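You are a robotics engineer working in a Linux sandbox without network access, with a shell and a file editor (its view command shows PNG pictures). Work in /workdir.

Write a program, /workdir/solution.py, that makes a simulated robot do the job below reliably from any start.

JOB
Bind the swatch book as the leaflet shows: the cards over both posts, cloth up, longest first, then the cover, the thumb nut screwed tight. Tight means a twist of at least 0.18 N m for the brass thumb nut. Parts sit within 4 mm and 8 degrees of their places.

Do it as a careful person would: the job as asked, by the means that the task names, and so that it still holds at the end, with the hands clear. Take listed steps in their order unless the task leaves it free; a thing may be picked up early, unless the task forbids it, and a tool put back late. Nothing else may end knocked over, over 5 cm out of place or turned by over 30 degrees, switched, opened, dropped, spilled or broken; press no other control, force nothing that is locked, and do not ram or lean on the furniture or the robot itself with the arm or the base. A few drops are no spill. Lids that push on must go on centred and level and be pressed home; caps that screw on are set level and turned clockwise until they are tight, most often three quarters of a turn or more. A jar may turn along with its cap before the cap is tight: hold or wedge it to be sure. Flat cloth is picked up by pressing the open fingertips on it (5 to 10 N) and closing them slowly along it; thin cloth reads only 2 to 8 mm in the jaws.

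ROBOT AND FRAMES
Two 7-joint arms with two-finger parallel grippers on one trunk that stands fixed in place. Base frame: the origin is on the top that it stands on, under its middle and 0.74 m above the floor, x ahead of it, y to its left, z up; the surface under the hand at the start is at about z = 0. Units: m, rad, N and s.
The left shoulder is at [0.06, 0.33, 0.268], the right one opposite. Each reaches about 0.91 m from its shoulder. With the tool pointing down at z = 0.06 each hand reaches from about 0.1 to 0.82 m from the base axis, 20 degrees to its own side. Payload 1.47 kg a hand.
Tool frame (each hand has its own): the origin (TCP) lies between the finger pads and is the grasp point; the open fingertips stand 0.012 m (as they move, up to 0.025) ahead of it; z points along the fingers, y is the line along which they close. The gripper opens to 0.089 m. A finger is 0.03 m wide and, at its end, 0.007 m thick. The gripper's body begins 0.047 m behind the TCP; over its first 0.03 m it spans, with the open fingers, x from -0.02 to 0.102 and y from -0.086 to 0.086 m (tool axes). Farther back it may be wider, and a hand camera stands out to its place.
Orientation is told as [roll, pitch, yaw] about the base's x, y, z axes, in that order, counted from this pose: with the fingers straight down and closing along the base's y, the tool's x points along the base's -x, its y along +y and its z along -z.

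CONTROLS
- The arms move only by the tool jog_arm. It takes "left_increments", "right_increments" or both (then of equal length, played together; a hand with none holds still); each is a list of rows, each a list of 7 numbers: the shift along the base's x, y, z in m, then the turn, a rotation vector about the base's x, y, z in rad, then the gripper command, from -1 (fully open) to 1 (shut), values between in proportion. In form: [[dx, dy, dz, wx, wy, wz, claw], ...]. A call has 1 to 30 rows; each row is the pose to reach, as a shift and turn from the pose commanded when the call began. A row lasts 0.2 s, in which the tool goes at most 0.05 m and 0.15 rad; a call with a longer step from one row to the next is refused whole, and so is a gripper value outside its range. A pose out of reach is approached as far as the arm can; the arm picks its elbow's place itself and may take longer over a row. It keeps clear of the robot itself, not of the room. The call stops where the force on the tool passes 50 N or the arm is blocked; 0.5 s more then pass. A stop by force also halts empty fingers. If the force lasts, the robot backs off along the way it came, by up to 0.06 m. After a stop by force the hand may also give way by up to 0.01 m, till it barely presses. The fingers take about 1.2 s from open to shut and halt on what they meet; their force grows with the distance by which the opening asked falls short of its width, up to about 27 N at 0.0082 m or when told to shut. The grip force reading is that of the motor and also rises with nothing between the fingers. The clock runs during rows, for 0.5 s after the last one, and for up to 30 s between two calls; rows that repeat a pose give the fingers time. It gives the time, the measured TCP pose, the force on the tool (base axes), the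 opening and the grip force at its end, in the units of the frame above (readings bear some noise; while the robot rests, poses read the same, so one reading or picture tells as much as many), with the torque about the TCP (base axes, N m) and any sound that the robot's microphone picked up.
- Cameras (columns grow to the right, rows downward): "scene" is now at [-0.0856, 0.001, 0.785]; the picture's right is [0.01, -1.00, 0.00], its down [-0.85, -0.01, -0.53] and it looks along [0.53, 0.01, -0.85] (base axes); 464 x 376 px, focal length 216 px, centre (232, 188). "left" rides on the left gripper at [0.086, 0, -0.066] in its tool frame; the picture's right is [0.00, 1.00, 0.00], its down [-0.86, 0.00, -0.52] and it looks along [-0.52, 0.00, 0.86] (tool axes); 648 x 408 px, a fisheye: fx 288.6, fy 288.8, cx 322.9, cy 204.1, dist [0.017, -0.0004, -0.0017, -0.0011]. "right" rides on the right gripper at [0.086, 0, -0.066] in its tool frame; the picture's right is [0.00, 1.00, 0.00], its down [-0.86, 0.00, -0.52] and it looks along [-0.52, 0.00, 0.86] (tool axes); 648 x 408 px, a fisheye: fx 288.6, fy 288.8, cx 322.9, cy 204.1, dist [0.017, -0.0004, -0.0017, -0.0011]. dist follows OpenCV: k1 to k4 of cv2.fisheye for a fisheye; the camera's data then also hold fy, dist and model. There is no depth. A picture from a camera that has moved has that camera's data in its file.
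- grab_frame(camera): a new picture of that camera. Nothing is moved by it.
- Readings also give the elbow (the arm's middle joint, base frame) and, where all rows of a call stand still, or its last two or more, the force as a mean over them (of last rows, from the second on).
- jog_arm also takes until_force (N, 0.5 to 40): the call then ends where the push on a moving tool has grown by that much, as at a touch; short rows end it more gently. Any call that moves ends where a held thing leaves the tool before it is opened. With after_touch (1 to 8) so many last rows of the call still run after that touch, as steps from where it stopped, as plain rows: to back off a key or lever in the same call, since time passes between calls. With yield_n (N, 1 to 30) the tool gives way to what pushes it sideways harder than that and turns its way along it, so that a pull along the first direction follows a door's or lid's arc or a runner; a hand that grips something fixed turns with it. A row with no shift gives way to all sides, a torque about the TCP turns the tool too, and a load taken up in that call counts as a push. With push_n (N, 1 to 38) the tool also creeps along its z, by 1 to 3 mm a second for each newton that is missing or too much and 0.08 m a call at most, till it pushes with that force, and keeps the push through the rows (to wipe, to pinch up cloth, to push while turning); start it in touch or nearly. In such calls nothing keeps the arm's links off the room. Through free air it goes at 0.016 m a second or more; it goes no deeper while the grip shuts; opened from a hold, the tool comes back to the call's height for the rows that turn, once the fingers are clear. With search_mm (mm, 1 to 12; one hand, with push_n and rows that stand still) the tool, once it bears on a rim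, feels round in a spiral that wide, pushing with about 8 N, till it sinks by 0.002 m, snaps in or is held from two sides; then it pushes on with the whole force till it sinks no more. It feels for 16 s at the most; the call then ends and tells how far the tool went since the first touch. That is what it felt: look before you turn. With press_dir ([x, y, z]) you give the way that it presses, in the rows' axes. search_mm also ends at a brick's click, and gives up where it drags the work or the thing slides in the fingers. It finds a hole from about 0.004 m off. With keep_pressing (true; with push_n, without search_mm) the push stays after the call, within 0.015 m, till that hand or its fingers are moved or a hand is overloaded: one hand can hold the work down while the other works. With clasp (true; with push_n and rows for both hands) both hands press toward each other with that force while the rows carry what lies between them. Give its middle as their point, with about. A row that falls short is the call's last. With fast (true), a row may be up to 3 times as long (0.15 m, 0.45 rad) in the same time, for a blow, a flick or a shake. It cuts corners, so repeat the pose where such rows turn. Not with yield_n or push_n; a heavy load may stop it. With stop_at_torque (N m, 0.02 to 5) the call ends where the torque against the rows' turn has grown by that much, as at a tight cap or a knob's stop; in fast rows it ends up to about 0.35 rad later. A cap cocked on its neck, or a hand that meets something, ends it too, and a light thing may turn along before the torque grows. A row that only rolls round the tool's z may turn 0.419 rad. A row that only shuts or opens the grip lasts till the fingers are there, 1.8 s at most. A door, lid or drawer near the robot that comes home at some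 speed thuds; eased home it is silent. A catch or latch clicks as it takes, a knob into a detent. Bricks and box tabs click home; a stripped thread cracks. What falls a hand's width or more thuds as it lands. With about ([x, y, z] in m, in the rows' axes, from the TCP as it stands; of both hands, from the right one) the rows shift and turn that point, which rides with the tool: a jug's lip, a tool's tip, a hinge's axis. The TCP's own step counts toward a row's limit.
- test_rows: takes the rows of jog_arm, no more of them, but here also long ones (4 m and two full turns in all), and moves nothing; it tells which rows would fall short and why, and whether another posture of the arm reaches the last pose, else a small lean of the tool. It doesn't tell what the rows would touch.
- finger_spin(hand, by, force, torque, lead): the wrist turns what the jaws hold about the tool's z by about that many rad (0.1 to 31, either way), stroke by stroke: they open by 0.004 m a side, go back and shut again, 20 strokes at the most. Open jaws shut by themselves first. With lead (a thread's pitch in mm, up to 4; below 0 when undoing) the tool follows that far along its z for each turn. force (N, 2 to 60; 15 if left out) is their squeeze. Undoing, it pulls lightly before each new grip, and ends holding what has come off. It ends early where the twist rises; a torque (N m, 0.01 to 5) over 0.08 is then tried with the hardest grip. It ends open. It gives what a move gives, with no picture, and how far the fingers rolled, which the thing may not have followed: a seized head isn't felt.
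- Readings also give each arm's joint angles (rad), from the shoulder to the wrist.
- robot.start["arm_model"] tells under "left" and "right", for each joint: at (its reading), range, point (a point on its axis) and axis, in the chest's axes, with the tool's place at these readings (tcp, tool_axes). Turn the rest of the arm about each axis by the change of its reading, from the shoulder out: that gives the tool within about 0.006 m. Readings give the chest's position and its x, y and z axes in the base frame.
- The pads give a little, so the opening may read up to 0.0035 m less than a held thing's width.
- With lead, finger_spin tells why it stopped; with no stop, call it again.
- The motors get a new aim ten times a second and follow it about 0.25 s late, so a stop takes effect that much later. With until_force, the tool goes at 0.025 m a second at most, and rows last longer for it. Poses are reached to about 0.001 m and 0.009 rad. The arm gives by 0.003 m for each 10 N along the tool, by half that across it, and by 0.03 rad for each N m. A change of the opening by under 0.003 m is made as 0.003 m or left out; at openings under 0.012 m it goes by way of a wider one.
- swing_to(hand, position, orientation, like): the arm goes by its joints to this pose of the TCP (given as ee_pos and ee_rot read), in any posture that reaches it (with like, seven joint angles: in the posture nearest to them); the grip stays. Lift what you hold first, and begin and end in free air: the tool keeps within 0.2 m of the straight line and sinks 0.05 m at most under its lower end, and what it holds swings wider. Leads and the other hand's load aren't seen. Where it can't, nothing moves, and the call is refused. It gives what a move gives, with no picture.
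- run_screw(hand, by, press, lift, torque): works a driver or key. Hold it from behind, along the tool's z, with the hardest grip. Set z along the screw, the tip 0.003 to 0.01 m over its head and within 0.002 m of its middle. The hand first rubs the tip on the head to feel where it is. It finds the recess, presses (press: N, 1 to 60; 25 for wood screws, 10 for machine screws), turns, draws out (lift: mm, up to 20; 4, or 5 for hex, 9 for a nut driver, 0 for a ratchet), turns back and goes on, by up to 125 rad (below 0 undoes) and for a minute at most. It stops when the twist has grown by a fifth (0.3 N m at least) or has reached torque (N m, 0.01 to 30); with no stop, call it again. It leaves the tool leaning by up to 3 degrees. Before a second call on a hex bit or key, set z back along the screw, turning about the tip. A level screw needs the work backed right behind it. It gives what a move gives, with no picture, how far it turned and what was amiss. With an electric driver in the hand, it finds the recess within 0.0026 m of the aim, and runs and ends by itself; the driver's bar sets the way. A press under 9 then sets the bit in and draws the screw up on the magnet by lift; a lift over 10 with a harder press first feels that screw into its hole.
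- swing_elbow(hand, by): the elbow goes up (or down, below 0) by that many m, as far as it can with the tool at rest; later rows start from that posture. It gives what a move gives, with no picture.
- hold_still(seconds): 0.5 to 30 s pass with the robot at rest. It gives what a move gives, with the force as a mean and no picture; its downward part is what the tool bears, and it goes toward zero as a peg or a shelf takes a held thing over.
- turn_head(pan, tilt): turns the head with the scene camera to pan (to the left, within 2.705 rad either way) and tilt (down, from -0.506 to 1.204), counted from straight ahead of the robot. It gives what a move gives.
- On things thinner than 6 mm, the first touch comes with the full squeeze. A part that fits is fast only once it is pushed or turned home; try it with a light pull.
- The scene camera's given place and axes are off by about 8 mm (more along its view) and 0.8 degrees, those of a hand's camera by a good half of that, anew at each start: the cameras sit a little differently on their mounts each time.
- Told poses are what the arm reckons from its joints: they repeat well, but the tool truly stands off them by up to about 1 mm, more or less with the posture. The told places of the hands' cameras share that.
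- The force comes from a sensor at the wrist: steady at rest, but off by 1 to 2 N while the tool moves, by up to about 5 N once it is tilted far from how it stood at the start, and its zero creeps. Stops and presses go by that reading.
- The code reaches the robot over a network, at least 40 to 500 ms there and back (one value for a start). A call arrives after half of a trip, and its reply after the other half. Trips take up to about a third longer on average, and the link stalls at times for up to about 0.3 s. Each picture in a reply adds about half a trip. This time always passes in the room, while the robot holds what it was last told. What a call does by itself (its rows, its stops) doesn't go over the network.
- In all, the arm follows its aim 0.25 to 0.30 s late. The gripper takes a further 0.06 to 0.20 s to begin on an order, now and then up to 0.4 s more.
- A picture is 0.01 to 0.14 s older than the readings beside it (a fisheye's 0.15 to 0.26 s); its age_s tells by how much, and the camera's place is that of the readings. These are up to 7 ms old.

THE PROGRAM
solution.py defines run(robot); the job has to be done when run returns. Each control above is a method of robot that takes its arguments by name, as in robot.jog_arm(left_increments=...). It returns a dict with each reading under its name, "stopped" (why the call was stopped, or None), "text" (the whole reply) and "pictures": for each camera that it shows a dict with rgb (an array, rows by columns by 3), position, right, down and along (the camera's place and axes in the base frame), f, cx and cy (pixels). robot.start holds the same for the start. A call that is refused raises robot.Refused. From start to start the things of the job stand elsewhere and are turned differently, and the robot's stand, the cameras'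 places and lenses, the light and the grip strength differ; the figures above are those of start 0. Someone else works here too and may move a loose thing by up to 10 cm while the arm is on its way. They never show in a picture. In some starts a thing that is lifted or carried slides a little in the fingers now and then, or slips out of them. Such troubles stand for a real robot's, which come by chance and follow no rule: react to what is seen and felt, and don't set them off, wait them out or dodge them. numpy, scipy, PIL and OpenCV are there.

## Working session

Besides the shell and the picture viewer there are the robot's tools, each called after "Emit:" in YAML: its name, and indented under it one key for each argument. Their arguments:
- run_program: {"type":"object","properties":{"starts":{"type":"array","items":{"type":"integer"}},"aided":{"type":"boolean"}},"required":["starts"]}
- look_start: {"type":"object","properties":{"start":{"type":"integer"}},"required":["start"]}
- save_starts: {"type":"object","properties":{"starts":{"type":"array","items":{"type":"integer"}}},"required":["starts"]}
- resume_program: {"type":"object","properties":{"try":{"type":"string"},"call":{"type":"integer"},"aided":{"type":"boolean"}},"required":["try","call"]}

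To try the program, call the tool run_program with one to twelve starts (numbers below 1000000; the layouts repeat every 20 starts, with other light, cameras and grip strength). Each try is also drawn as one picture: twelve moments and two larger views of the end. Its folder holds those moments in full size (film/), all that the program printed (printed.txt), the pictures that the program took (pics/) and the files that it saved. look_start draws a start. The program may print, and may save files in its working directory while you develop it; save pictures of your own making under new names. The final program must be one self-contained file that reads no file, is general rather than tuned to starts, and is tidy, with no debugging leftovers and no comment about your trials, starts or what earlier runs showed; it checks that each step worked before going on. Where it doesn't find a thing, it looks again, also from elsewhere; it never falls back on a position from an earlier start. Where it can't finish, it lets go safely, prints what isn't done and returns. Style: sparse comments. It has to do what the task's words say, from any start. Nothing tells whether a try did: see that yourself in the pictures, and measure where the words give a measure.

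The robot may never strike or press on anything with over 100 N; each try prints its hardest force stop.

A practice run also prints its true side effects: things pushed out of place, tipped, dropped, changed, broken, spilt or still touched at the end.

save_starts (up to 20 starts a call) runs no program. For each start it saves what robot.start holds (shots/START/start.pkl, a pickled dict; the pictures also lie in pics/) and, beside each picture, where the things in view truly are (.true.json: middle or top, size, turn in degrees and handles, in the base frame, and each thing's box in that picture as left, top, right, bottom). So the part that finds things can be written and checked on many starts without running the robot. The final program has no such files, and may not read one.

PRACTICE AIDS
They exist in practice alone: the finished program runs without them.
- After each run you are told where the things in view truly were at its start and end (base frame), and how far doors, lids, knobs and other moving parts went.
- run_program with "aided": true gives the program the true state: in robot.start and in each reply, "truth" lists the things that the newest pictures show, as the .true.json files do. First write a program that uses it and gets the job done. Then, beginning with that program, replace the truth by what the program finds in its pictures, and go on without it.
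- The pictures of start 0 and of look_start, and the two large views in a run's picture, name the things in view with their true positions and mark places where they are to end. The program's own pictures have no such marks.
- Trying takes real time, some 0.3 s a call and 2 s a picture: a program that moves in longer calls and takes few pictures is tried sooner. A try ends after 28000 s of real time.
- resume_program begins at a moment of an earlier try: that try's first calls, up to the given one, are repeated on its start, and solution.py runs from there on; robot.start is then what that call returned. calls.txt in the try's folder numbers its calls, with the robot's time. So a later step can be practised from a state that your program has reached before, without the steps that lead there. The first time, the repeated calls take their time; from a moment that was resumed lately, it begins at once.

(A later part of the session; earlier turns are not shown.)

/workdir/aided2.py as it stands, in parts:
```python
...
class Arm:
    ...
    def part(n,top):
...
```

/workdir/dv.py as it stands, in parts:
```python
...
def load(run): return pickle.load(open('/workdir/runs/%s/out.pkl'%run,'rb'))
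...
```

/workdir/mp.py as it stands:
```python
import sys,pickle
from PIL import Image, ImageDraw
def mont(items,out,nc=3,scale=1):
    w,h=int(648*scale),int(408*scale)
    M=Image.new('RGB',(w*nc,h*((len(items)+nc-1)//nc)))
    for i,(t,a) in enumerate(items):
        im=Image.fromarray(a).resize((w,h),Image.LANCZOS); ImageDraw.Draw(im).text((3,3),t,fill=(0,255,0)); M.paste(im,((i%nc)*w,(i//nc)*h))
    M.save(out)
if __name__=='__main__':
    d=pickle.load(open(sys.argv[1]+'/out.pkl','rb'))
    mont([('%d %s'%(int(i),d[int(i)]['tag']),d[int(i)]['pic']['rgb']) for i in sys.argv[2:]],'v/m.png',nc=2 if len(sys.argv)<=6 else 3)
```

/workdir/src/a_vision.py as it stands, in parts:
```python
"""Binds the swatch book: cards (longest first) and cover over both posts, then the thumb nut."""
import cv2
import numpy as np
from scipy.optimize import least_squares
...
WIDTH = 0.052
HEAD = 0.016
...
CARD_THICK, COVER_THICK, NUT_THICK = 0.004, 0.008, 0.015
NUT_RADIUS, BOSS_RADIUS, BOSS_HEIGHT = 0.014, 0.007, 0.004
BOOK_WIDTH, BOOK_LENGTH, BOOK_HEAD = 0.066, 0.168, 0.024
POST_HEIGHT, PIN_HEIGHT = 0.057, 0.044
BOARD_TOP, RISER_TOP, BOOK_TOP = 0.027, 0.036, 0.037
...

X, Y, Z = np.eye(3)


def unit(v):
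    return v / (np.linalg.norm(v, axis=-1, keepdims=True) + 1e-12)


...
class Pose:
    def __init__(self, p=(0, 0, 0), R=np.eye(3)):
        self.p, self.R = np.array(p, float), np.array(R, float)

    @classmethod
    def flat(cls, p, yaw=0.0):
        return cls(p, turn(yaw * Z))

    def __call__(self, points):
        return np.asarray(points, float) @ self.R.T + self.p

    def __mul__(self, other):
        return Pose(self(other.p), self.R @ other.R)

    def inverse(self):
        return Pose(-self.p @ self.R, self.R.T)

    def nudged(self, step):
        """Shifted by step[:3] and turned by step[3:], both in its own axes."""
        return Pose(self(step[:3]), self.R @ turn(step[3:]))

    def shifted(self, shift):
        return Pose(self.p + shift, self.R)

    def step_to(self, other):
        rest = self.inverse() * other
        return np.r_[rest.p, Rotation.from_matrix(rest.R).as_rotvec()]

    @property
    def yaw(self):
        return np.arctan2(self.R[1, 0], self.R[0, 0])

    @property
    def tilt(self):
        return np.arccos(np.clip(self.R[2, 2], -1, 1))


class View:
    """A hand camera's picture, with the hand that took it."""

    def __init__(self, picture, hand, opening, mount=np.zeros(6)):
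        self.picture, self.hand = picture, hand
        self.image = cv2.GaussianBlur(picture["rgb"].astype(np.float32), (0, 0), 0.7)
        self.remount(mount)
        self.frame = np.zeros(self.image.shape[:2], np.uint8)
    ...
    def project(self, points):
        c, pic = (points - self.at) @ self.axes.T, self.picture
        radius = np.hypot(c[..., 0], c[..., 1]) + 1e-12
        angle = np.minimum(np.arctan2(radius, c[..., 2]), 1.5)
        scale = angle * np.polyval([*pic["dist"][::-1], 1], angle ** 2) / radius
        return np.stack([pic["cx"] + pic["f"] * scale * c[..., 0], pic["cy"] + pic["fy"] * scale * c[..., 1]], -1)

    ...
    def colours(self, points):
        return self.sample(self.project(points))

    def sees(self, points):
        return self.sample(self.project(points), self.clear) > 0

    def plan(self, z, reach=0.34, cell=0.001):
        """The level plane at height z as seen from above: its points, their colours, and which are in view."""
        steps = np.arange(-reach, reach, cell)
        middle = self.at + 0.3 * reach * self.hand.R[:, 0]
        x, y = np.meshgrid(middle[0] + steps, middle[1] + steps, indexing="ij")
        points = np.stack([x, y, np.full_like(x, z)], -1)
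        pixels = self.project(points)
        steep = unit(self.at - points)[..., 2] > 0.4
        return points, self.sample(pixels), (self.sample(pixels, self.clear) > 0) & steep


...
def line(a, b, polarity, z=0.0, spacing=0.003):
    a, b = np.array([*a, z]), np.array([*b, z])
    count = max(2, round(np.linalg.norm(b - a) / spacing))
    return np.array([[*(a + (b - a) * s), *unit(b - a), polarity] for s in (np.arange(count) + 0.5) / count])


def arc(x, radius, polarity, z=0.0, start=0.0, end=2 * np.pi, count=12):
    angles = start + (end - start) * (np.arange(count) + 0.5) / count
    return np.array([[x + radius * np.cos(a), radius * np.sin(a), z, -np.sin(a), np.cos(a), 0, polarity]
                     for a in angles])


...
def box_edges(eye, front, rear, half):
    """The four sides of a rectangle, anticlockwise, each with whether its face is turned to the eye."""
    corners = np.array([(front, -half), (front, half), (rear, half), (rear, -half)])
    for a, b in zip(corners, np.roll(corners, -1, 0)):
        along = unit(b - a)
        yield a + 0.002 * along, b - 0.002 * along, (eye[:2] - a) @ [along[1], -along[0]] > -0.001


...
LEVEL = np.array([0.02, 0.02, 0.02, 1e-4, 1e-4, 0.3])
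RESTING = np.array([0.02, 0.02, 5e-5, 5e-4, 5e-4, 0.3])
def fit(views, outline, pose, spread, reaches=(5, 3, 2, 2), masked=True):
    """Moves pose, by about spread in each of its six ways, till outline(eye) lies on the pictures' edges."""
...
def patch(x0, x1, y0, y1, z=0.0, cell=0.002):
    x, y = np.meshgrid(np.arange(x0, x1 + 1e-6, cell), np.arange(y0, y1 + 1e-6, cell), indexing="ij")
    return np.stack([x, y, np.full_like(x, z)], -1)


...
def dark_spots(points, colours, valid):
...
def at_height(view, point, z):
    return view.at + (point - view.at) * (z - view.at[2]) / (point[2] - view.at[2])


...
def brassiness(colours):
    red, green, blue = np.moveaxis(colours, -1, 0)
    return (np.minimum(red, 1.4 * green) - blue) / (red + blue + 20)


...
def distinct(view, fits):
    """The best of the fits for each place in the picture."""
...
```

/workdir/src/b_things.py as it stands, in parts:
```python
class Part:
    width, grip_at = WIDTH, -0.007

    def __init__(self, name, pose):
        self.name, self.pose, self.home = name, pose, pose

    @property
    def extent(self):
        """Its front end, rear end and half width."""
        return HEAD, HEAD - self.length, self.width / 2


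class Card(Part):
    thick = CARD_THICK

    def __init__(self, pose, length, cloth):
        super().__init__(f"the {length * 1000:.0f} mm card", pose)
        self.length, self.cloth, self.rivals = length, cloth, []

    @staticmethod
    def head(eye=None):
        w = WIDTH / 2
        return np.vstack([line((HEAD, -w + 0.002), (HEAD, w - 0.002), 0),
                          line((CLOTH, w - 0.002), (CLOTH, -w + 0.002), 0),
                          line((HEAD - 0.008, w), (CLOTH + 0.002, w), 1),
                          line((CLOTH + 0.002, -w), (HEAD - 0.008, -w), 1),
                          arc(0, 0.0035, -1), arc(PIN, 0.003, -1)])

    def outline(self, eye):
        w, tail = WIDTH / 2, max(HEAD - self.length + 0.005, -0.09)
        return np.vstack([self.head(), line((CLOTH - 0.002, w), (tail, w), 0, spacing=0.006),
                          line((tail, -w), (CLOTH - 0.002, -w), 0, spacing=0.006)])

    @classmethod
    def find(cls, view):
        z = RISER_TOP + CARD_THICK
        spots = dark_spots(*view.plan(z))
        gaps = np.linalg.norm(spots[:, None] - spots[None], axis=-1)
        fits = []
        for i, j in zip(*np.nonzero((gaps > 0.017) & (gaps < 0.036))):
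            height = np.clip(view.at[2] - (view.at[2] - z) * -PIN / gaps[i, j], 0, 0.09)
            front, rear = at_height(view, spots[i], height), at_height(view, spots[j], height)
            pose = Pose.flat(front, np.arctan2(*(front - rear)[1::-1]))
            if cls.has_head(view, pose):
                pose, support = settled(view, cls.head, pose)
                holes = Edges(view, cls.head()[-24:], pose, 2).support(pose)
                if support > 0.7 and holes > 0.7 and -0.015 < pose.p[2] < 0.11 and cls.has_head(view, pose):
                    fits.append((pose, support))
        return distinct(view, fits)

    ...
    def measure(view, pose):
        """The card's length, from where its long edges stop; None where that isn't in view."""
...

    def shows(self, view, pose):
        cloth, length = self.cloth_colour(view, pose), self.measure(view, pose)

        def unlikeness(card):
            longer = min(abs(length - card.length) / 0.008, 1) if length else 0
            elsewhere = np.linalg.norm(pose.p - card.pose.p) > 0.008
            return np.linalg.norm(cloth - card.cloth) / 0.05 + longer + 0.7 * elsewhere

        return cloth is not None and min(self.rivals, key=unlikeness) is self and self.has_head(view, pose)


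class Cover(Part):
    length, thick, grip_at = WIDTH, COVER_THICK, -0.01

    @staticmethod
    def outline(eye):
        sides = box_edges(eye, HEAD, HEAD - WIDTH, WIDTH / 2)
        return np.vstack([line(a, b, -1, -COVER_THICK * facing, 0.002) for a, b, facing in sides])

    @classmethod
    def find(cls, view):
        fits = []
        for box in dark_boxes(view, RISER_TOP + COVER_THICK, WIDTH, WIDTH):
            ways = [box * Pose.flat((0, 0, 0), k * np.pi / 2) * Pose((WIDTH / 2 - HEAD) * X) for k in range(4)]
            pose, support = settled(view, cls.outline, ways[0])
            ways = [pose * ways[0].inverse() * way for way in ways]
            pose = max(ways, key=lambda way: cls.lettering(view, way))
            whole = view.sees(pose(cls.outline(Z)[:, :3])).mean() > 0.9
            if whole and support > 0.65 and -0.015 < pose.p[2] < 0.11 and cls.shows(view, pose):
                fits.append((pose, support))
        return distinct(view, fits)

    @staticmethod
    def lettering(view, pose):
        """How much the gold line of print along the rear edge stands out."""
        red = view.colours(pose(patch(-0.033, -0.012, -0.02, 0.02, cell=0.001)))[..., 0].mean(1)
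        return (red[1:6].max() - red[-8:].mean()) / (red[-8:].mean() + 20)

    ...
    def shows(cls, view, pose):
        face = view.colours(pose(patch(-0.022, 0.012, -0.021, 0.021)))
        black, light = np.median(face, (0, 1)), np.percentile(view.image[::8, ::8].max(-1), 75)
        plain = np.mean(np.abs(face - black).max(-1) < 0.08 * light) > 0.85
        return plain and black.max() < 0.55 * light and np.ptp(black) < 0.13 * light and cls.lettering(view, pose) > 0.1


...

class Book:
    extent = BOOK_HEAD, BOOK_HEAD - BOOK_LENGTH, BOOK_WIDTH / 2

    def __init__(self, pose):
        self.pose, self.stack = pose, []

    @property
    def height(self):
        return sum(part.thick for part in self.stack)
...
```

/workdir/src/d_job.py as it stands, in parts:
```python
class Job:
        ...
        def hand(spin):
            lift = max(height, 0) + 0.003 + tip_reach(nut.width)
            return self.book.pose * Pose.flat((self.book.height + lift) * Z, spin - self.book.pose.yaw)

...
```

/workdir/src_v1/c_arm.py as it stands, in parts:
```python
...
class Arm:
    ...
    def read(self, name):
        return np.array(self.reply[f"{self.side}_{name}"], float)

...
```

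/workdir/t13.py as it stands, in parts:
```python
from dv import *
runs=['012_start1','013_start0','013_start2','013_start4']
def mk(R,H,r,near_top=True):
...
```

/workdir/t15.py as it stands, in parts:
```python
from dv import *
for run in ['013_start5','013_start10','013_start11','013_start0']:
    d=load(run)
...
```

Emit:
run_program:
  starts: [3]
  aided: true

```text
start 3: the program ran to its end; ended at 335 s after 184 calls; force stops 2, the hardest at 68 N; side effects: none; picture: runs/014_start3/film.png
truly, at the start (base frame, m): green swatch card middle [0.332, 0.085, 0.038], turned -90.0 degrees; orange swatch card middle [0.434, -0.19, 0.038], turned -90.0 degrees; cream swatch card middle [0.439, 0.255, 0.038], turned -90.0 degrees; blue swatch card middle [0.315, 0.17, 0.038], turned -90.0 degrees; yellow swatch card middle [0.45, -0.105, 0.038], turned -90.0 degrees; purple swatch card middle [0.455, 0.17, 0.038], turned -90.0 degrees; teal swatch card middle [0.299, -0.105, 0.038], turned -90.0 degrees; red swatch card middle [0.293, 0.255, 0.038], turned -90.0 degrees; pink swatch card middle [0.472, 0.085, 0.038], turned -90.0 degrees; black book cover middle [0.282, -0.19, 0.04], turned -90.0 degrees; brass thumb nut middle [0.36, -0.275, 0.035], turned -90.0 degrees; swatch book back middle [0.38, -0.01, 0.061], turned -90.0 degrees; swatch work board middle [0.38, -0.01, 0.018], turned -90.0 degrees; swatch book leaflet middle [0.639, -0.035, 0.133], turned -93.0 degrees; checked neckerchief middle [0.542, -0.518, 0.021], its own corners [[0.514, -0.556, 0.001], [0.441, -0.469, 0.004], [0.515, -0.456, 0.025], [0.67, -0.607, 0.001]], 26% lying open
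truly, at the end (base frame, m): green swatch card middle [0.332, 0.085, 0.038], turned -90.0 degrees; orange swatch card middle [0.434, -0.19, 0.038], turned -90.0 degrees; cream swatch card middle [0.439, 0.255, 0.038], turned -90.0 degrees; blue swatch card middle [0.193, 0.069, 0.002], turned -9.0 degrees; yellow swatch card middle [0.45, -0.105, 0.038], turned -90.0 degrees; purple swatch card middle [0.455, 0.17, 0.038], turned -90.0 degrees; teal swatch card middle [0.299, -0.105, 0.038], turned -90.0 degrees; red swatch card middle [0.293, 0.255, 0.038], turned -90.0 degrees; pink swatch card middle [0.47, 0.084, 0.038], turned 90.0 degrees; black book cover middle [0.282, -0.191, 0.04], turned 90.0 degrees; brass thumb nut middle [0.362, -0.256, 0.035], turned 86.0 degrees; checked neckerchief middle [0.542, -0.518, 0.021], its own corners [[0.514, -0.556, 0.001], [0.441, -0.469, 0.004], [0.515, -0.456, 0.025], [0.67, -0.607, 0.001]], 26% lying open; teal t-shirt middle [0.527, 0.504, 0.036], its own corners (two of the hem, then the upper outer ends) [[0.519, 0.522, 0.025], [0.513, 0.502, 0.005], [0.588, 0.485, 0.005], [0.423, 0.48, 0.012]], the middle of its top edge [0.524, 0.442, 0.005], 19% lying open; sample basket middle [0.52, 0.5, 0.03], turned -90.0 degrees; swatch book back middle [0.38, -0.01, 0.061], turned -90.0 degrees; swatch work board middle [0.38, -0.01, 0.018], turned -90.0 degrees
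left True None [420.    9.4 300. ]|[-90.01  -0.14   0.31] [ 1.97 -1.78 -1.59  2.56 -0.82  0.25 -2.44] [0.22 0.57 0.21]
right True None [ 419.8 -110.5  299.9]|[90.01  0.    0.18] [ 1.61 -1.96 -1.55  2.6  -0.7   0.63 -2.54] [ 0.12 -0.6   0.16]
None
None [ 0.27 -0.26 -0.77  1.22 -1.24 -1.21]
grip True 0.0518 [ 0.1 -0.4  0. ] [2.3 1.2 0.8]
right True None [420.1 -30.4 298.8]|[89.95  0.14 -0.13] [ 1.87 -1.61 -1.52  2.62 -0.23  0.23 -2.88] [ 0.2  -0.59  0.26]
left True None [419.4  89.  300.7]|[-89.61   0.09   0.18] [ 1.67 -1.76 -1.54  2.63 -0.46  0.46 -2.71] [0.14 0.61 0.21]
None
None [-0.14  0.61  0.05 -1.35  0.36 -2.44]
grip True 0.0518 [2.4 0.7 1.1] [ 0.1  0.2 -0.2]
right True None [420.4 -30.1 299.6]|[90.18  0.18 -0.  ] [ 1.88 -1.65 -1.54  2.61 -0.36  0.24 -2.79] [ 0.2  -0.59  0.25]
left True None [419.8  89.1 300.1]|[-89.9    0.     0.45] [ 1.67 -1.85 -1.56  2.62 -0.61  0.5  -2.6 ] [0.14 0.6  0.19]
None
None [ 0.16  0.18  0.26 -2.87  0.49 -2.  ]
grip False 0.014 [2.6 2.7 1.1] [ 0.1 -0.4 -0.5]
left True None [420.9  11.6 301.5]|[-88.41  -0.17   0.81] [ 1.93 -1.49 -1.46  2.62  0.06  0.15 -3.06] [0.21 0.58 0.3 ]
right False None [ 417.2 -139.5  268.3]|[89.54  8.09 -1.52] [ 1.52 -1.7  -1.59  2.57 -0.19  0.7  -2.89] [ 0.1  -0.62  0.23]
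None
None [  1.05  32.43 -29.46   5.77 -78.37 101.9 ]
grip False 0.0 [ 0.2 -0.4  0. ] [2.3 1.  0.8]
```

```bash
cd /workdir && f=runs/014_start3/log.txt; grep -nE 'stopped|short|clear' $f | grep -v 'changed by' | cut -c1-330; grep -E 'pic ' $f | tail -32 | cut -c1-50 | paste - - - | column -t | cut -c1-200; sed -n '/^1[5-7][0-9] /p' $f | cut -c1-200 | grep -v pic | tail -26
```

```text
174:138 266.8 travel<_exp<run l [ 373.8 -250.1  273. ] rot[-0.035, -0.003, -0.003] F[-0.4, 16.5, -2.8] T[-0.15, -0.06, -0.17] op85.7 [] stopped in row 3 (right hand): the force on the tool passed its limit ] / stops so far: 1, the hardest at 65 N / stopped in row 3 (right hand): the force on the tool passed its limit at 65 N (th
176:140 268.4 travel<_exp<run l [ 375.4 -258.9  230.2] rot[-0.153, -0.014, -0.024] F[0.3, 0.6, 0.5] T[-0.23, 0.04, 0.01] op89.3 [] stopped in row 4 (right hand): the force on the tool passed its limit ] / stops so far: 2, the hardest at 68 N / stopped in row 4 (right hand): the force on the tool passed its limit at 68 N (the rea
150 ## spot -> True the 118 mm card [358.76 170.58  39.7 ]|[0.   0.   0.08] (best 1.00 of 2)
150 ## plan_grip -> ([363.76 170.59  28.7 ]|[0.   0.   0.08], 0.0700, False)  (best 0.00 of 0)
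154 ## check_hold -> True [ -5.88  -0.3  -13.35]|[-1.69  0.47  0.17] (best 0.68 of 41)
155 286.1 rise<_exp<run l [364.4 172.9 141.2] rot[0.028, -0.009, 0.009] F[0.0, -0.3, -0.3] T[0.06, 0.0, 0.0] op52.6 [] ] / stops so far: 2, the hardest at 68 N
156 288.1 travel<_exp<run l [420.9 191.6 301.4] rot[0.026, -0.009, 0.009] F[0.0, 0.0, -0.2] T[0.01, 0.0, 0.0] op52.6 [] ] / stops so far: 2, the hardest at 68 N
157 291.6 _exp<run<run l [420.9  11.6 301.5] rot[-1.543, 0.007, 0.011] F[2.3, 1.0, 0.8] T[0.12, -0.16, -0.43] op52.6 [] ] / stops so far: 2, the hardest at 68 N
158 293.7 travel<_exp<run r [ 417.3 -240.   267.6] rot[-0.011, 0.077, -0.105] F[-0.3, -0.6, -0.2] T[0.1, -0.04, -0.01] op88.9 [] ] / stops so far: 2, the hardest at 68 N
159 297.2 _exp<run<run r [ 417.2 -139.5  268.3] rot[1.569, 0.107, 0.073] F[0.1, -0.2, 0.0] T[-0.04, -0.05, -0.06] op88.9 [] ] / stops so far: 2, the hardest at 68 N
160 ## check_hold -> True [ -5.71  -0.32 -13.52]|[-2.06  0.1   0.42] (best 0.65 of 41)
161 300.2 _exp<run<run r [385.1 -79.8 269.6] rot[1.562, 0.117, 0.087] F[0.3, -0.1, -0.3] T[0.01, -0.05, -0.02] op69.8 [] ] / stops so far: 2, the hardest at 68 N
163 302.8 _exp<run<run r [385.  -49.7 270.2] rot[1.562, 0.117, 0.087] F[0.0, -0.3, 0.1] T[-0.05, -0.07, -0.07] op69.8 ['until_force'] ] / stops so far: 2, the hardest at 68 N
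164 305.0 grip<_exp<run r [384.7 -49.7 270.1] rot[1.562, 0.117, 0.087] F[0.2, -0.4, 0.0] T[-0.03, -0.06, -0.04] op0.0 [] ] / stops so far: 2, the hardest at 68 N
165 306.5 let_go<_exp<run l [421.1  11.9 301.6] rot[-1.543, 0.007, 0.011] F[2.5, 1.3, 0.9] T[0.11, -0.15, -0.47] op69.8 [] ] / heard: thud, thud / stops so far: 2, the hardest at 68 N
166 307.6 _exp<run<run l [420.1  90.9 301.2] rot[-1.541, 0.007, 0.012] F[2.1, 1.3, 0.5] T[0.07, -0.15, -0.42] op69.8 [] ] / stops so far: 2, the hardest at 68 N
168 311.3 travel<park<_exp l [351.6 342.4 241.7] rot[0.028, -0.005, 0.009] F[0.0, 0.1, 0.4] T[-0.01, 0.01, -0.01] op88.9 [] ] / stops so far: 2, the hardest at 68 N
169 314.4 _exp<run<run r [ 417.9 -140.7  267.9] rot[-0.006, 0.08, -0.106] F[0.1, -0.8, 0.3] T[0.12, 0.02, -0.02] op0.0 [] ] / stops so far: 2, the hardest at 68 N
171 317.2 travel<put_back<_exp r [325.  107.9 267.7] rot[-0.028, 0.154, -0.206] F[-0.3, -0.4, -0.1] T[0.06, -0.03, -0.01] op0.0 [] ] / stops so far: 2, the hardest at 68 N
172 319.2 let_go<put_back<_exp r [325.1 107.7 267.7] rot[-0.028, 0.154, -0.206] F[-0.2, -0.6, 0.1] T[0.08, -0.02, -0.01] op64.1 [] ] / stops so far: 2, the hardest at 68 N
172 ## put_back -> None  (best 0.00 of 0)
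173 321.4 travel<_exp<run r [355.9 139.4 108. ] rot[-0.007, 0.08, -0.108] F[-0.2, -0.4, 0.3] T[0.06, -0.03, 0.0] op88.9 [] ] / stops so far: 2, the hardest at 68 N
175 323.1 travel<_exp<run r [376.1 169.7  52.6] rot[-0.007, 0.082, -0.108] F[0.2, -0.5, 0.1] T[0.08, 0.03, -0.01] op88.9 [] ] / stops so far: 2, the hardest at 68 N
177 324.4 rise<travel<_exp r [376.5 169.6 107.8] rot[-0.007, 0.08, -0.108] F[-0.5, -0.6, -0.4] T[0.09, -0.04, -0.01] op88.9 [] ] / stops so far: 2, the hardest at 68 N
178 326.4 travel<_exp<run r [306.1 139.5 207.6] rot[-0.009, 0.078, -0.103] F[-0.1, -0.3, 0.3] T[0.06, -0.02, -0.01] op88.9 [] ] / stops so far: 2, the hardest at 68 Nbash: column: command not found
```

```bash
cd /workdir && python3 - <<'E'
import pickle
d=pickle.load(open('runs/014_start3/out.pkl','rb'))
print([(i,e['tag'][:6],e['side'][0]) for i,e in enumerate(d) if i>11])
E
python3 mp.py runs/014_start3 16 19 20 27 30 31 38 42 43
```

```text
[(12, 'pick<_', 'l'), (13, 'pick<_', 'l'), (14, 'check_', 'l'), (15, 'check_', 'l'), (16, '_exp<r', 'r'), (17, '_exp<r', 'r'), (18, '_exp<r', 'r'), (19, '_exp<r', 'r'), (20, '_exp<r', 'r'), (21, '_exp<r', 'r'), (22, '_exp<r', 'r'), (23, 'pick<_', 'r'), (24, 'pick<_', 'r'), (25, 'check_', 'r'), (26, 'check_', 'r'), (27, '_exp<r', 'l'), (28, '_exp<r', 'l'), (29, '_exp<r', 'l'), (30, '_exp<r', 'l'), (31, '_exp<r', 'l'), (32, '_exp<r', 'l'), (33, '_exp<r', 'l'), (34, 'pick<_', 'r'), (35, 'pick<_', 'r'), (36, 'check_', 'r'), (37, 'check_', 'r'), (38, '_exp<r', 'l'), (39, '_exp<r', 'l'), (40, '_exp<r', 'l'), (41, '_exp<r', 'l'), (42, '_exp<r', 'l'), (43, '_exp<r', 'l'), (44, '_exp<r', 'l'), (45, 'pick<_', 'l'), (46, 'pick<_', 'l'), (47, 'check_', 'l'), (48, 'check_', 'l'), (49, '_exp<r', 'r'), (50, '_exp<r', 'r'), (51, '_exp<r', 'r'), (52, '_exp<r',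 'r'), (53, '_exp<r', 'r'), (54, '_exp<r', 'r'), (55, '_exp<r', 'r')]
```

View /workdir/v/m.png

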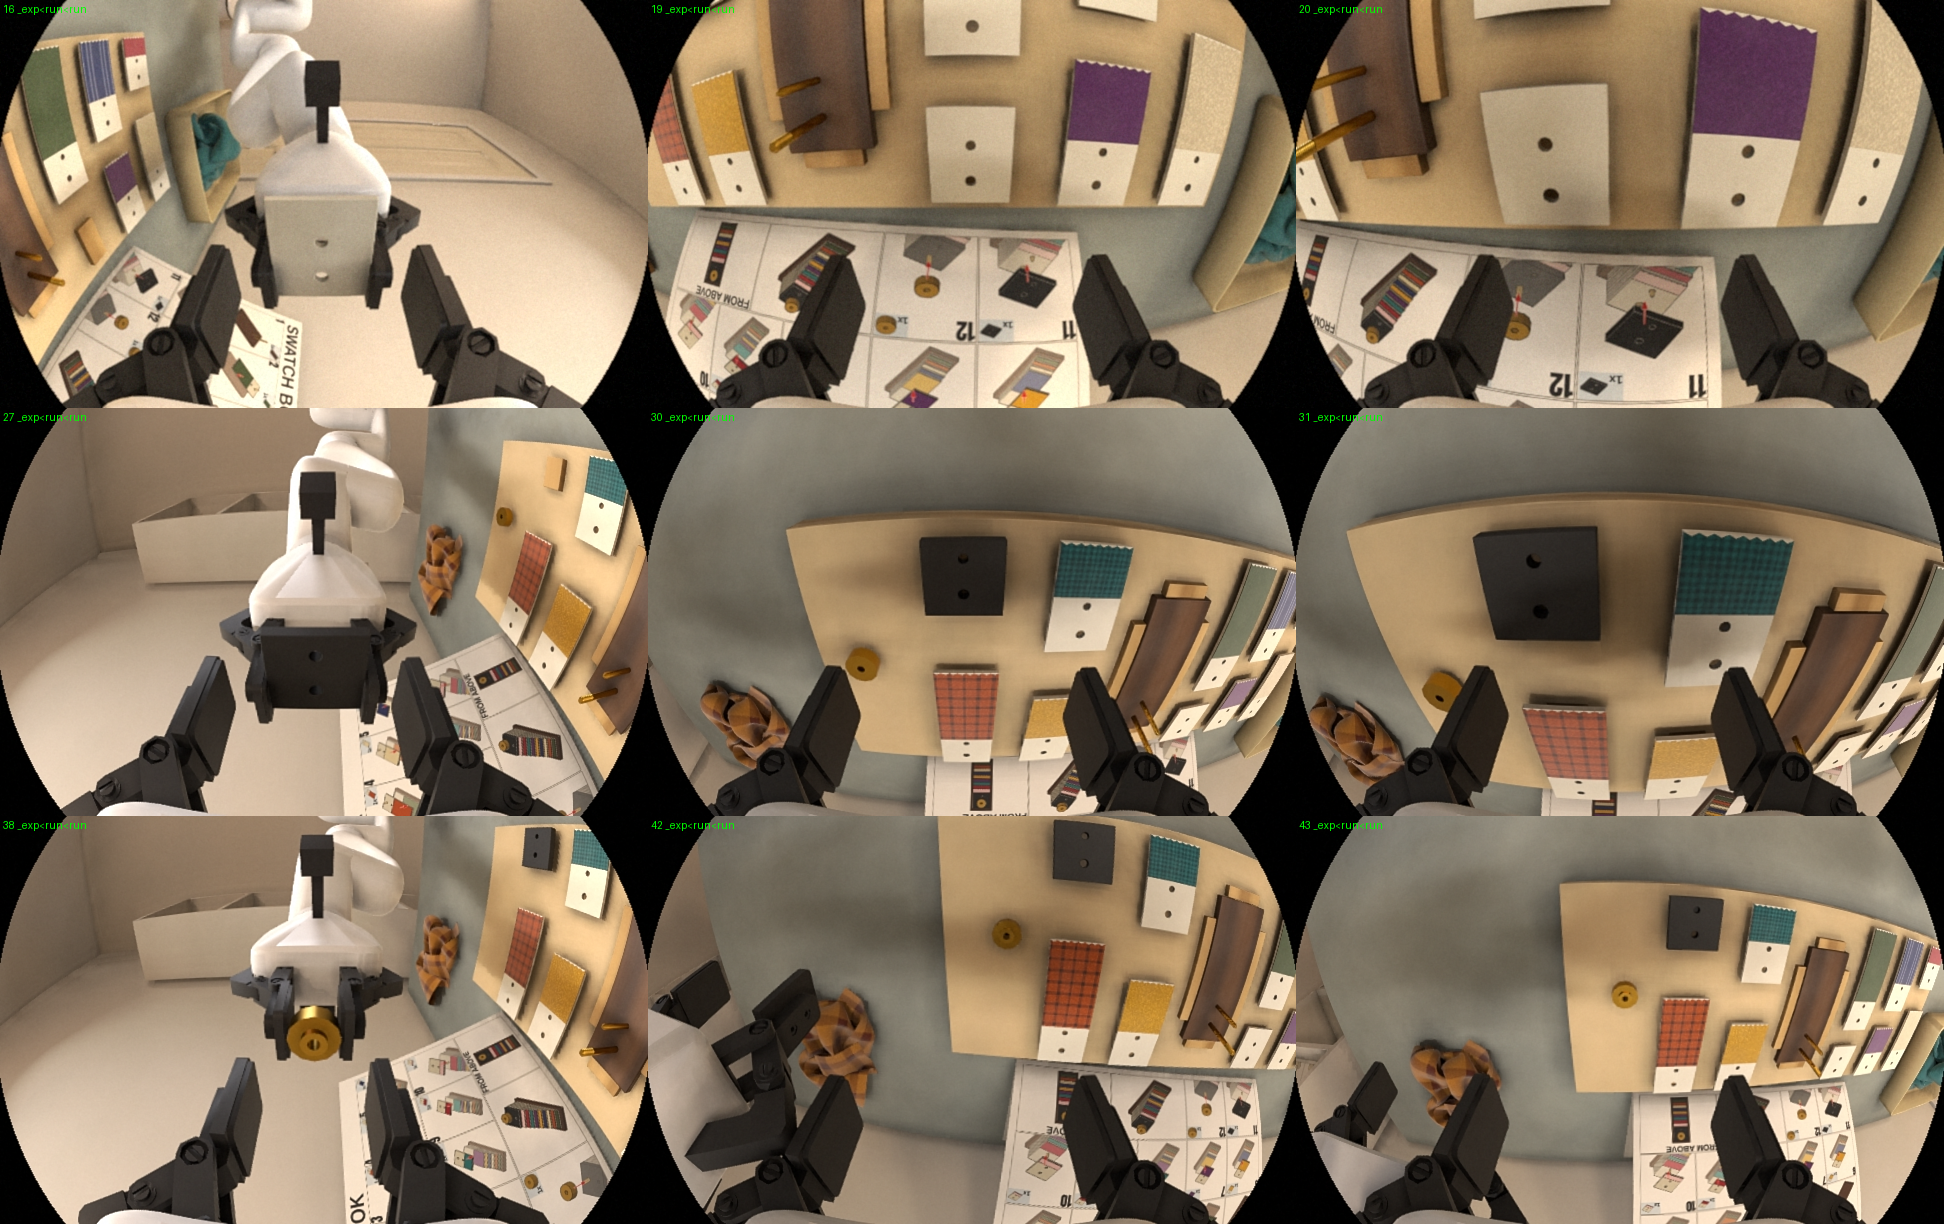

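```bash
cd /workdir && python3 - <<'E'
p='src/a_vision.py'; s=open(p).read()
s=s.replace('import cv2\n','import copy\n\nimport cv2\n',1)
s=s.replace("NUT_RADIUS, BOSS_RADIUS, BOSS_HEIGHT = 0.014, 0.007, 0.004\n","NUT_RADIUS, BOSS_RADIUS, BOSS_HEIGHT = 0.014, 0.007, 0.004\n")
s=s.replace("X, Y, Z = np.eye(3)\n","UP, DOWN = 1, -1\nX, Y, Z = np.eye(3)\n")
s=s.replace('''    def plan(self, z,''','''    def seen_colours(self, points):
        return self.colours(points)[self.sees(points)]

    def without(self, borders):
        """The same view with what lies inside these borders counted as hidden."""
        view = copy.copy(self)
        view.clear = self.clear.copy()
        for border in borders:
            cv2.fillPoly(view.clear, [self.project(border).round().astype(np.int32)], 0)
        return view

    def plan(self, z,''')
open(p,'w').write(s)

p='src/b_things.py'; s=open(p).read()
a=s.index("class Part:"); b=s.index("class Card(Part)")
s='''class Part:
    """A loose part. Its face is UP or DOWN; either way its pose has z out of the side that lies uppermost."""
    width, grip_at = WIDTH, -0.007

    def __init__(self, name, pose):
        self.name, self.pose, self.home, self.face = name, pose, pose, UP

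    @property
    def extent(self):
        """Its front end, rear end and half width."""
        return HEAD, HEAD - self.length, self.width / 2

    def border(self, margin):
        front, rear, half = self.extent
        sides = box_edges(Z, front + margin, rear - margin, half + margin)
        return self.pose(np.vstack([line(a, b, 0)[:, :3] for a, b, _ in sides]))

    def underside(self):
        front, rear, half = self.extent
        return self.pose(patch(rear, front, -half, half, -self.thick, 0.004))


'''+s[b:]
a=s.index("    @staticmethod\n    def has_head"); b=s.index("    @staticmethod\n    def measure")
s=s[:a]+'''    @staticmethod
    def has_head(view, pose):
        middle = view.seen_colours(pose(patch(-0.018, -0.006, -0.009, 0.009, cell=0.003)))
        if len(middle) < 20:
            return False
        white = np.median(middle, 0)
        halves = [np.vstack([middle, view.seen_colours(pose(patch(-0.027, 0.012, y, y + 0.012, cell=0.003)))])
                  for y in (-0.019, 0.007)]
        even = max(np.mean(np.abs(half - white).max(-1) < 0.25 * white.max()) for half in halves)
        bright = white[2] > 0.75 * np.percentile(view.image[::8, ::8, 2], 60)
        return even > 0.85 and bright and white[2] > 0.55 * white[0]

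    @staticmethod
    def cloth_colour(view, pose):
        """The cloth's hue and lightness against the white of the head; None where that isn't in view."""
        cloth = view.seen_colours(pose(patch(-0.044, -0.034, -0.02, 0.02, cell=0.001)))
        white = view.seen_colours(pose(patch(-0.028, -0.018, -0.02, 0.02, cell=0.001)))
        if min(len(cloth), len(white)) < 180:
            return None
        red, green, blue = cloth.mean(0) / (np.percentile(white, 65, 0) + 1)
        return np.array([red - green, green - blue, (red + green + blue) / 6])

'''+s[b:]
a=s.index("    def shows(self, view, pose):\n        cloth, length"); b=s.index("class Cover(Part)")
s=s[:a]+'''    def face_at(self, view, pose):
        """Which of its faces this card shows at pose; None if it is another thing."""
        cloth, length = self.cloth_colour(view, pose), self.measure(view, pose)
        if cloth is None or not self.has_head(view, pose):
            return None
        if np.linalg.norm(cloth - (0, 0, 0.49)) < 0.07:
            return DOWN if length is None or abs(length - self.length) < 0.008 else None

        def unlikeness(card):
            longer = min(abs(length - card.length) / 0.008, 1) if length else 0
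            elsewhere = np.linalg.norm(pose.p - card.pose.p) > 0.008
            return np.linalg.norm(cloth - card.cloth) / 0.05 + longer + 0.7 * elsewhere

        return UP if min(self.rivals, key=unlikeness) is self else None


'''+s[b:]
s=s.replace('''            pose = max(ways, key=lambda way: cls.lettering(view, way))
''','''            pose = max(ways, key=lambda way: (max(cls.lettering(view, way), 0.1), -abs(way.yaw)))
''').replace("and cls.shows(view, pose):\n                fits.append((pose, support))\n        return distinct(view, fits)\n\n    @staticmethod\n    def lettering","and cls.face_at(view, pose):\n                fits.append((pose, support))\n        return distinct(view, fits)\n\n    @staticmethod\n    def lettering")
a=s.index("    @classmethod\n    def shows(cls, view, pose):\n        face ="); b=s.index("class Book:")
s=s[:a]+'''    @classmethod
    def face_at(cls, view, pose):
        face = view.colours(pose(patch(-0.022, 0.002, -0.012, 0.012)))
        black, light = np.median(face, (0, 1)), np.percentile(view.image[::8, ::8].max(-1), 75)
        plain = np.mean(np.abs(view.colours(pose(patch(-0.022, 0.012, -0.021, 0.021))) - black).max(-1) < 0.08 * light)
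        if plain < 0.85 or black.max() > 0.55 * light or np.ptp(black) > 0.13 * light:
            return None
        return UP if cls.lettering(view, pose) > 0.1 else DOWN


class Nut(Part):
    width = length = 2 * NUT_RADIUS
    thick, grip_at = NUT_THICK, 0.0
    extent = NUT_RADIUS, -NUT_RADIUS, NUT_RADIUS

    @staticmethod
    def lying(face):
        """Its outline when it lies with that face up; underneath it has a boss."""
        def outline(eye):
            near, radius = np.arctan2(eye[1], eye[0]), NUT_RADIUS - 0.0002
            top = 0 if face == UP else -BOSS_HEIGHT
            edges = [arc(0, radius, 0, top, count=36), arc(0, 0.0031, 0, count=16),
                     arc(0, radius, 0, top + BOSS_HEIGHT - NUT_THICK, near - 1.1, near + 1.1)]
            return np.vstack(edges + [arc(0, BOSS_RADIUS, 0, 0, near - 1.2, near + 1.2)] * (face == DOWN))
        return outline

    def outline(self, eye):
        return self.lying(self.face)(eye)

    @classmethod
    def find(cls, view):
        fits = []
        for spot in dark_spots(*view.plan(BOARD_TOP + NUT_THICK)):
            if cls.is_brass(view, Pose(spot)):
                starts = [Pose(at_height(view, spot, z + NUT_THICK)) for z in (BOARD_TOP, 0, 0.04, 0.06, 0.08)]
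                tries = [fit([view], cls.lying(face), start, RESTING) for start in starts for face in (UP, DOWN)]
                pose, support = next(f for f in tries if f[1] > max(other[1] for other in tries) - 0.03)
                if support > 0.7 and -0.005 < pose.p[2] < 0.12:
                    fits.append((Pose(pose.p), support))
        return distinct(view, fits)

    @staticmethod
    def is_brass(view, pose):
        ring = view.colours(pose(np.vstack([arc(0, r, 0)[:, :3] for r in (0.006, 0.009)])))
        brass = np.median(ring, 0)
        return brassiness(brass) > 0.4 and np.mean(np.abs(ring - brass).max(-1) < 0.25 * brass.max()) > 0.7

    @classmethod
    def face_at(cls, view, pose):
        if not cls.is_brass(view, pose):
            return None
        return max((UP, DOWN), key=lambda face: fit([view], cls.lying(face), pose, LEVEL)[1] + 0.02 * face)


'''+s[b:]
open(p,'w').write(s)
E
cat > t18.py <<'E'
from dv import *
def truth_of(e,n):
    t=e['truth'][n]
    if 'nut' in n: return Pose([*t['centre'][:2],t['centre'][2]+0.0075]),t
    return Pose(t['centre']),t
def faces(v,p): return [round(fit([v],Nut.lying(f),p,LEVEL)[1],2) for f in (UP,DOWN)]
for run,idx in (('014_start3',[0,6,7,8,9,30,31,32,34,35,41,42,43,44]),('013_start2',[108,109,116,117,119,120,121,122,123,124,125,126,127,128]),('013_start0',[108,109]),('013_start4',[108,109])):
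    d=load(run); m={e['side']:e['mount'] for e in d}
    for i in idx:
        e=d[i]; v=View(e['pic'],Pose(*e['hand']),e['opening'],m[e['side']]); T,t=truth_of(e,'brass thumb nut')
        f=[p for p in Nut.find(v) if p.p[0]<0.55]
        print(run,i,t.get('tilt'),'steep %.2f h %.0f'%(unit(v.at-T.p)[2],v.hand.p[2]*1000),v.sees(T.p[None])[0],[((p.p-T.p)*1000,Nut.face_at(v,p),faces(v,p)) for p in f])
E
python3 t18.py | sed 's/np.float64//g;s/array//g' | cut -c1-170
```

```text
014_start3 0 0 steep 0.54 h 260 True []
014_start3 6 0 steep 0.90 h 260 True [(([ 0.24, -0.47, -0.5 ]), 1, [(0.95), (0.68)])]
014_start3 7 0 steep 0.95 h 260 True [(([ 0.43, -0.42, -0.5 ]), 1, [(0.98), (0.76)])]
014_start3 8 0 steep 0.64 h 199 True [(([ 0.4 ,  0.94, -0.5 ]), 1, [(0.94), (0.54)])]
014_start3 9 0 steep 0.55 h 200 False []
014_start3 30 0 steep 0.68 h 140 False []
014_start3 31 0 steep 0.52 h 85 False []
014_start3 32 0 steep 0.77 h 240 True [(([-0.15,  0.45, -0.5 ]), 1, [(0.95), (0.69)])]
014_start3 34 0 steep 0.89 h 139 True [(([-0.06, -0.25, -0.5 ]), 1, [(0.98), (0.67)])]
014_start3 35 0 steep 0.80 h 87 True [(([-0.17,  0.04, -0.5 ]), 1, [(1.0), (0.4)])]
014_start3 41 180 steep 0.97 h 274 True [(([-0.28,  1.25, -0.5 ]), 1, [(0.81), (0.84)])]
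014_start3 42 180 steep 0.96 h 234 True [(([-0.98,  7.96, -0.5 ]), 1, [(0.75), (0.78)])]
014_start3 43 180 steep 0.89 h 242 True [(([ 0.07,  0.14, -0.5 ]), -1, [(0.8), (0.97)])]
014_start3 44 180 steep 0.94 h 241 True [(([-0.54,  0.77, -0.5 ]), -1, [(0.88), (1.0)])]
013_start2 108 0 steep 0.90 h 140 True [(([ 1.17,  0.65, -0.5 ]), 1, [(0.98), (0.67)])]
013_start2 109 0 steep 0.81 h 83 True [(([ 1.01,  0.86, -0.5 ]), 1, [(1.0), (0.35)])]
013_start2 116 180 steep 0.88 h 172 True [(([ 1.81,  0.66, -0.5 ]), -1, [(0.81), (1.0)])]
013_start2 117 180 steep 0.92 h 240 True [(([ 1.82,  0.75, -0.5 ]), -1, [(0.84), (1.0)])]
013_start2 119 180 steep 0.94 h 140 True [(([ 0.7 , -0.19, -0.5 ]), -1, [(0.84), (1.0)])]
013_start2 120 180 steep 0.88 h 140 True [(([ 0.5 ,  0.03, -0.5 ]), -1, [(0.82), (1.0)])]
013_start2 121 180 steep 0.94 h 240 True [(([-0.49, -0.07, -0.5 ]), -1, [(0.83), (0.96)])]
013_start2 122 180 steep 0.88 h 139 True [(([ 0.83,  0.1 , -0.5 ]), -1, [(0.78), (1.0)])]
013_start2 123 180 steep 0.94 h 240 True [(([-0.76, -0.19, -0.5 ]), -1, [(0.84), (0.92)])]
013_start2 124 180 steep 0.88 h 140 True [(([ 0.63,  0.01, -0.5 ]), -1, [(0.8), (1.0)])]
013_start2 125 180 steep 0.86 h 83 True [(([ 0.45,  0.27, -0.5 ]), -1, [(0.6), (0.99)])]
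013_start2 126 180 steep 0.94 h 240 True [(([-0.42, -0.02, -0.5 ]), -1, [(0.83), (0.93)])]
013_start2 127 180 steep 0.88 h 140 True [(([ 0.33, -0.25, -0.5 ]), -1, [(0.8), (1.0)])]
013_start2 128 180 steep 0.86 h 82 True [(([ 0.56,  0.08, -0.5 ]), -1, [(0.58), (0.99)])]
013_start0 108 0 steep 0.88 h 139 True [(([ 0.11, -0.27, -0.5 ]), 1, [(0.97), (0.66)])]
013_start0 109 0 steep 0.78 h 83 True [(([-0.19, -0.43, -0.5 ]), 1, [(0.95), (0.4)])]
013_start4 108 0 steep 0.87 h 140 True [(([-1.03,  0.02, -0.5 ]), 1, [(1.0), (0.66)])]
013_start4 109 0 steep 0.76 h 83 True [(([-1.17,  0.36, -0.5 ]), 1, [(1.0), (0.37)])]
```

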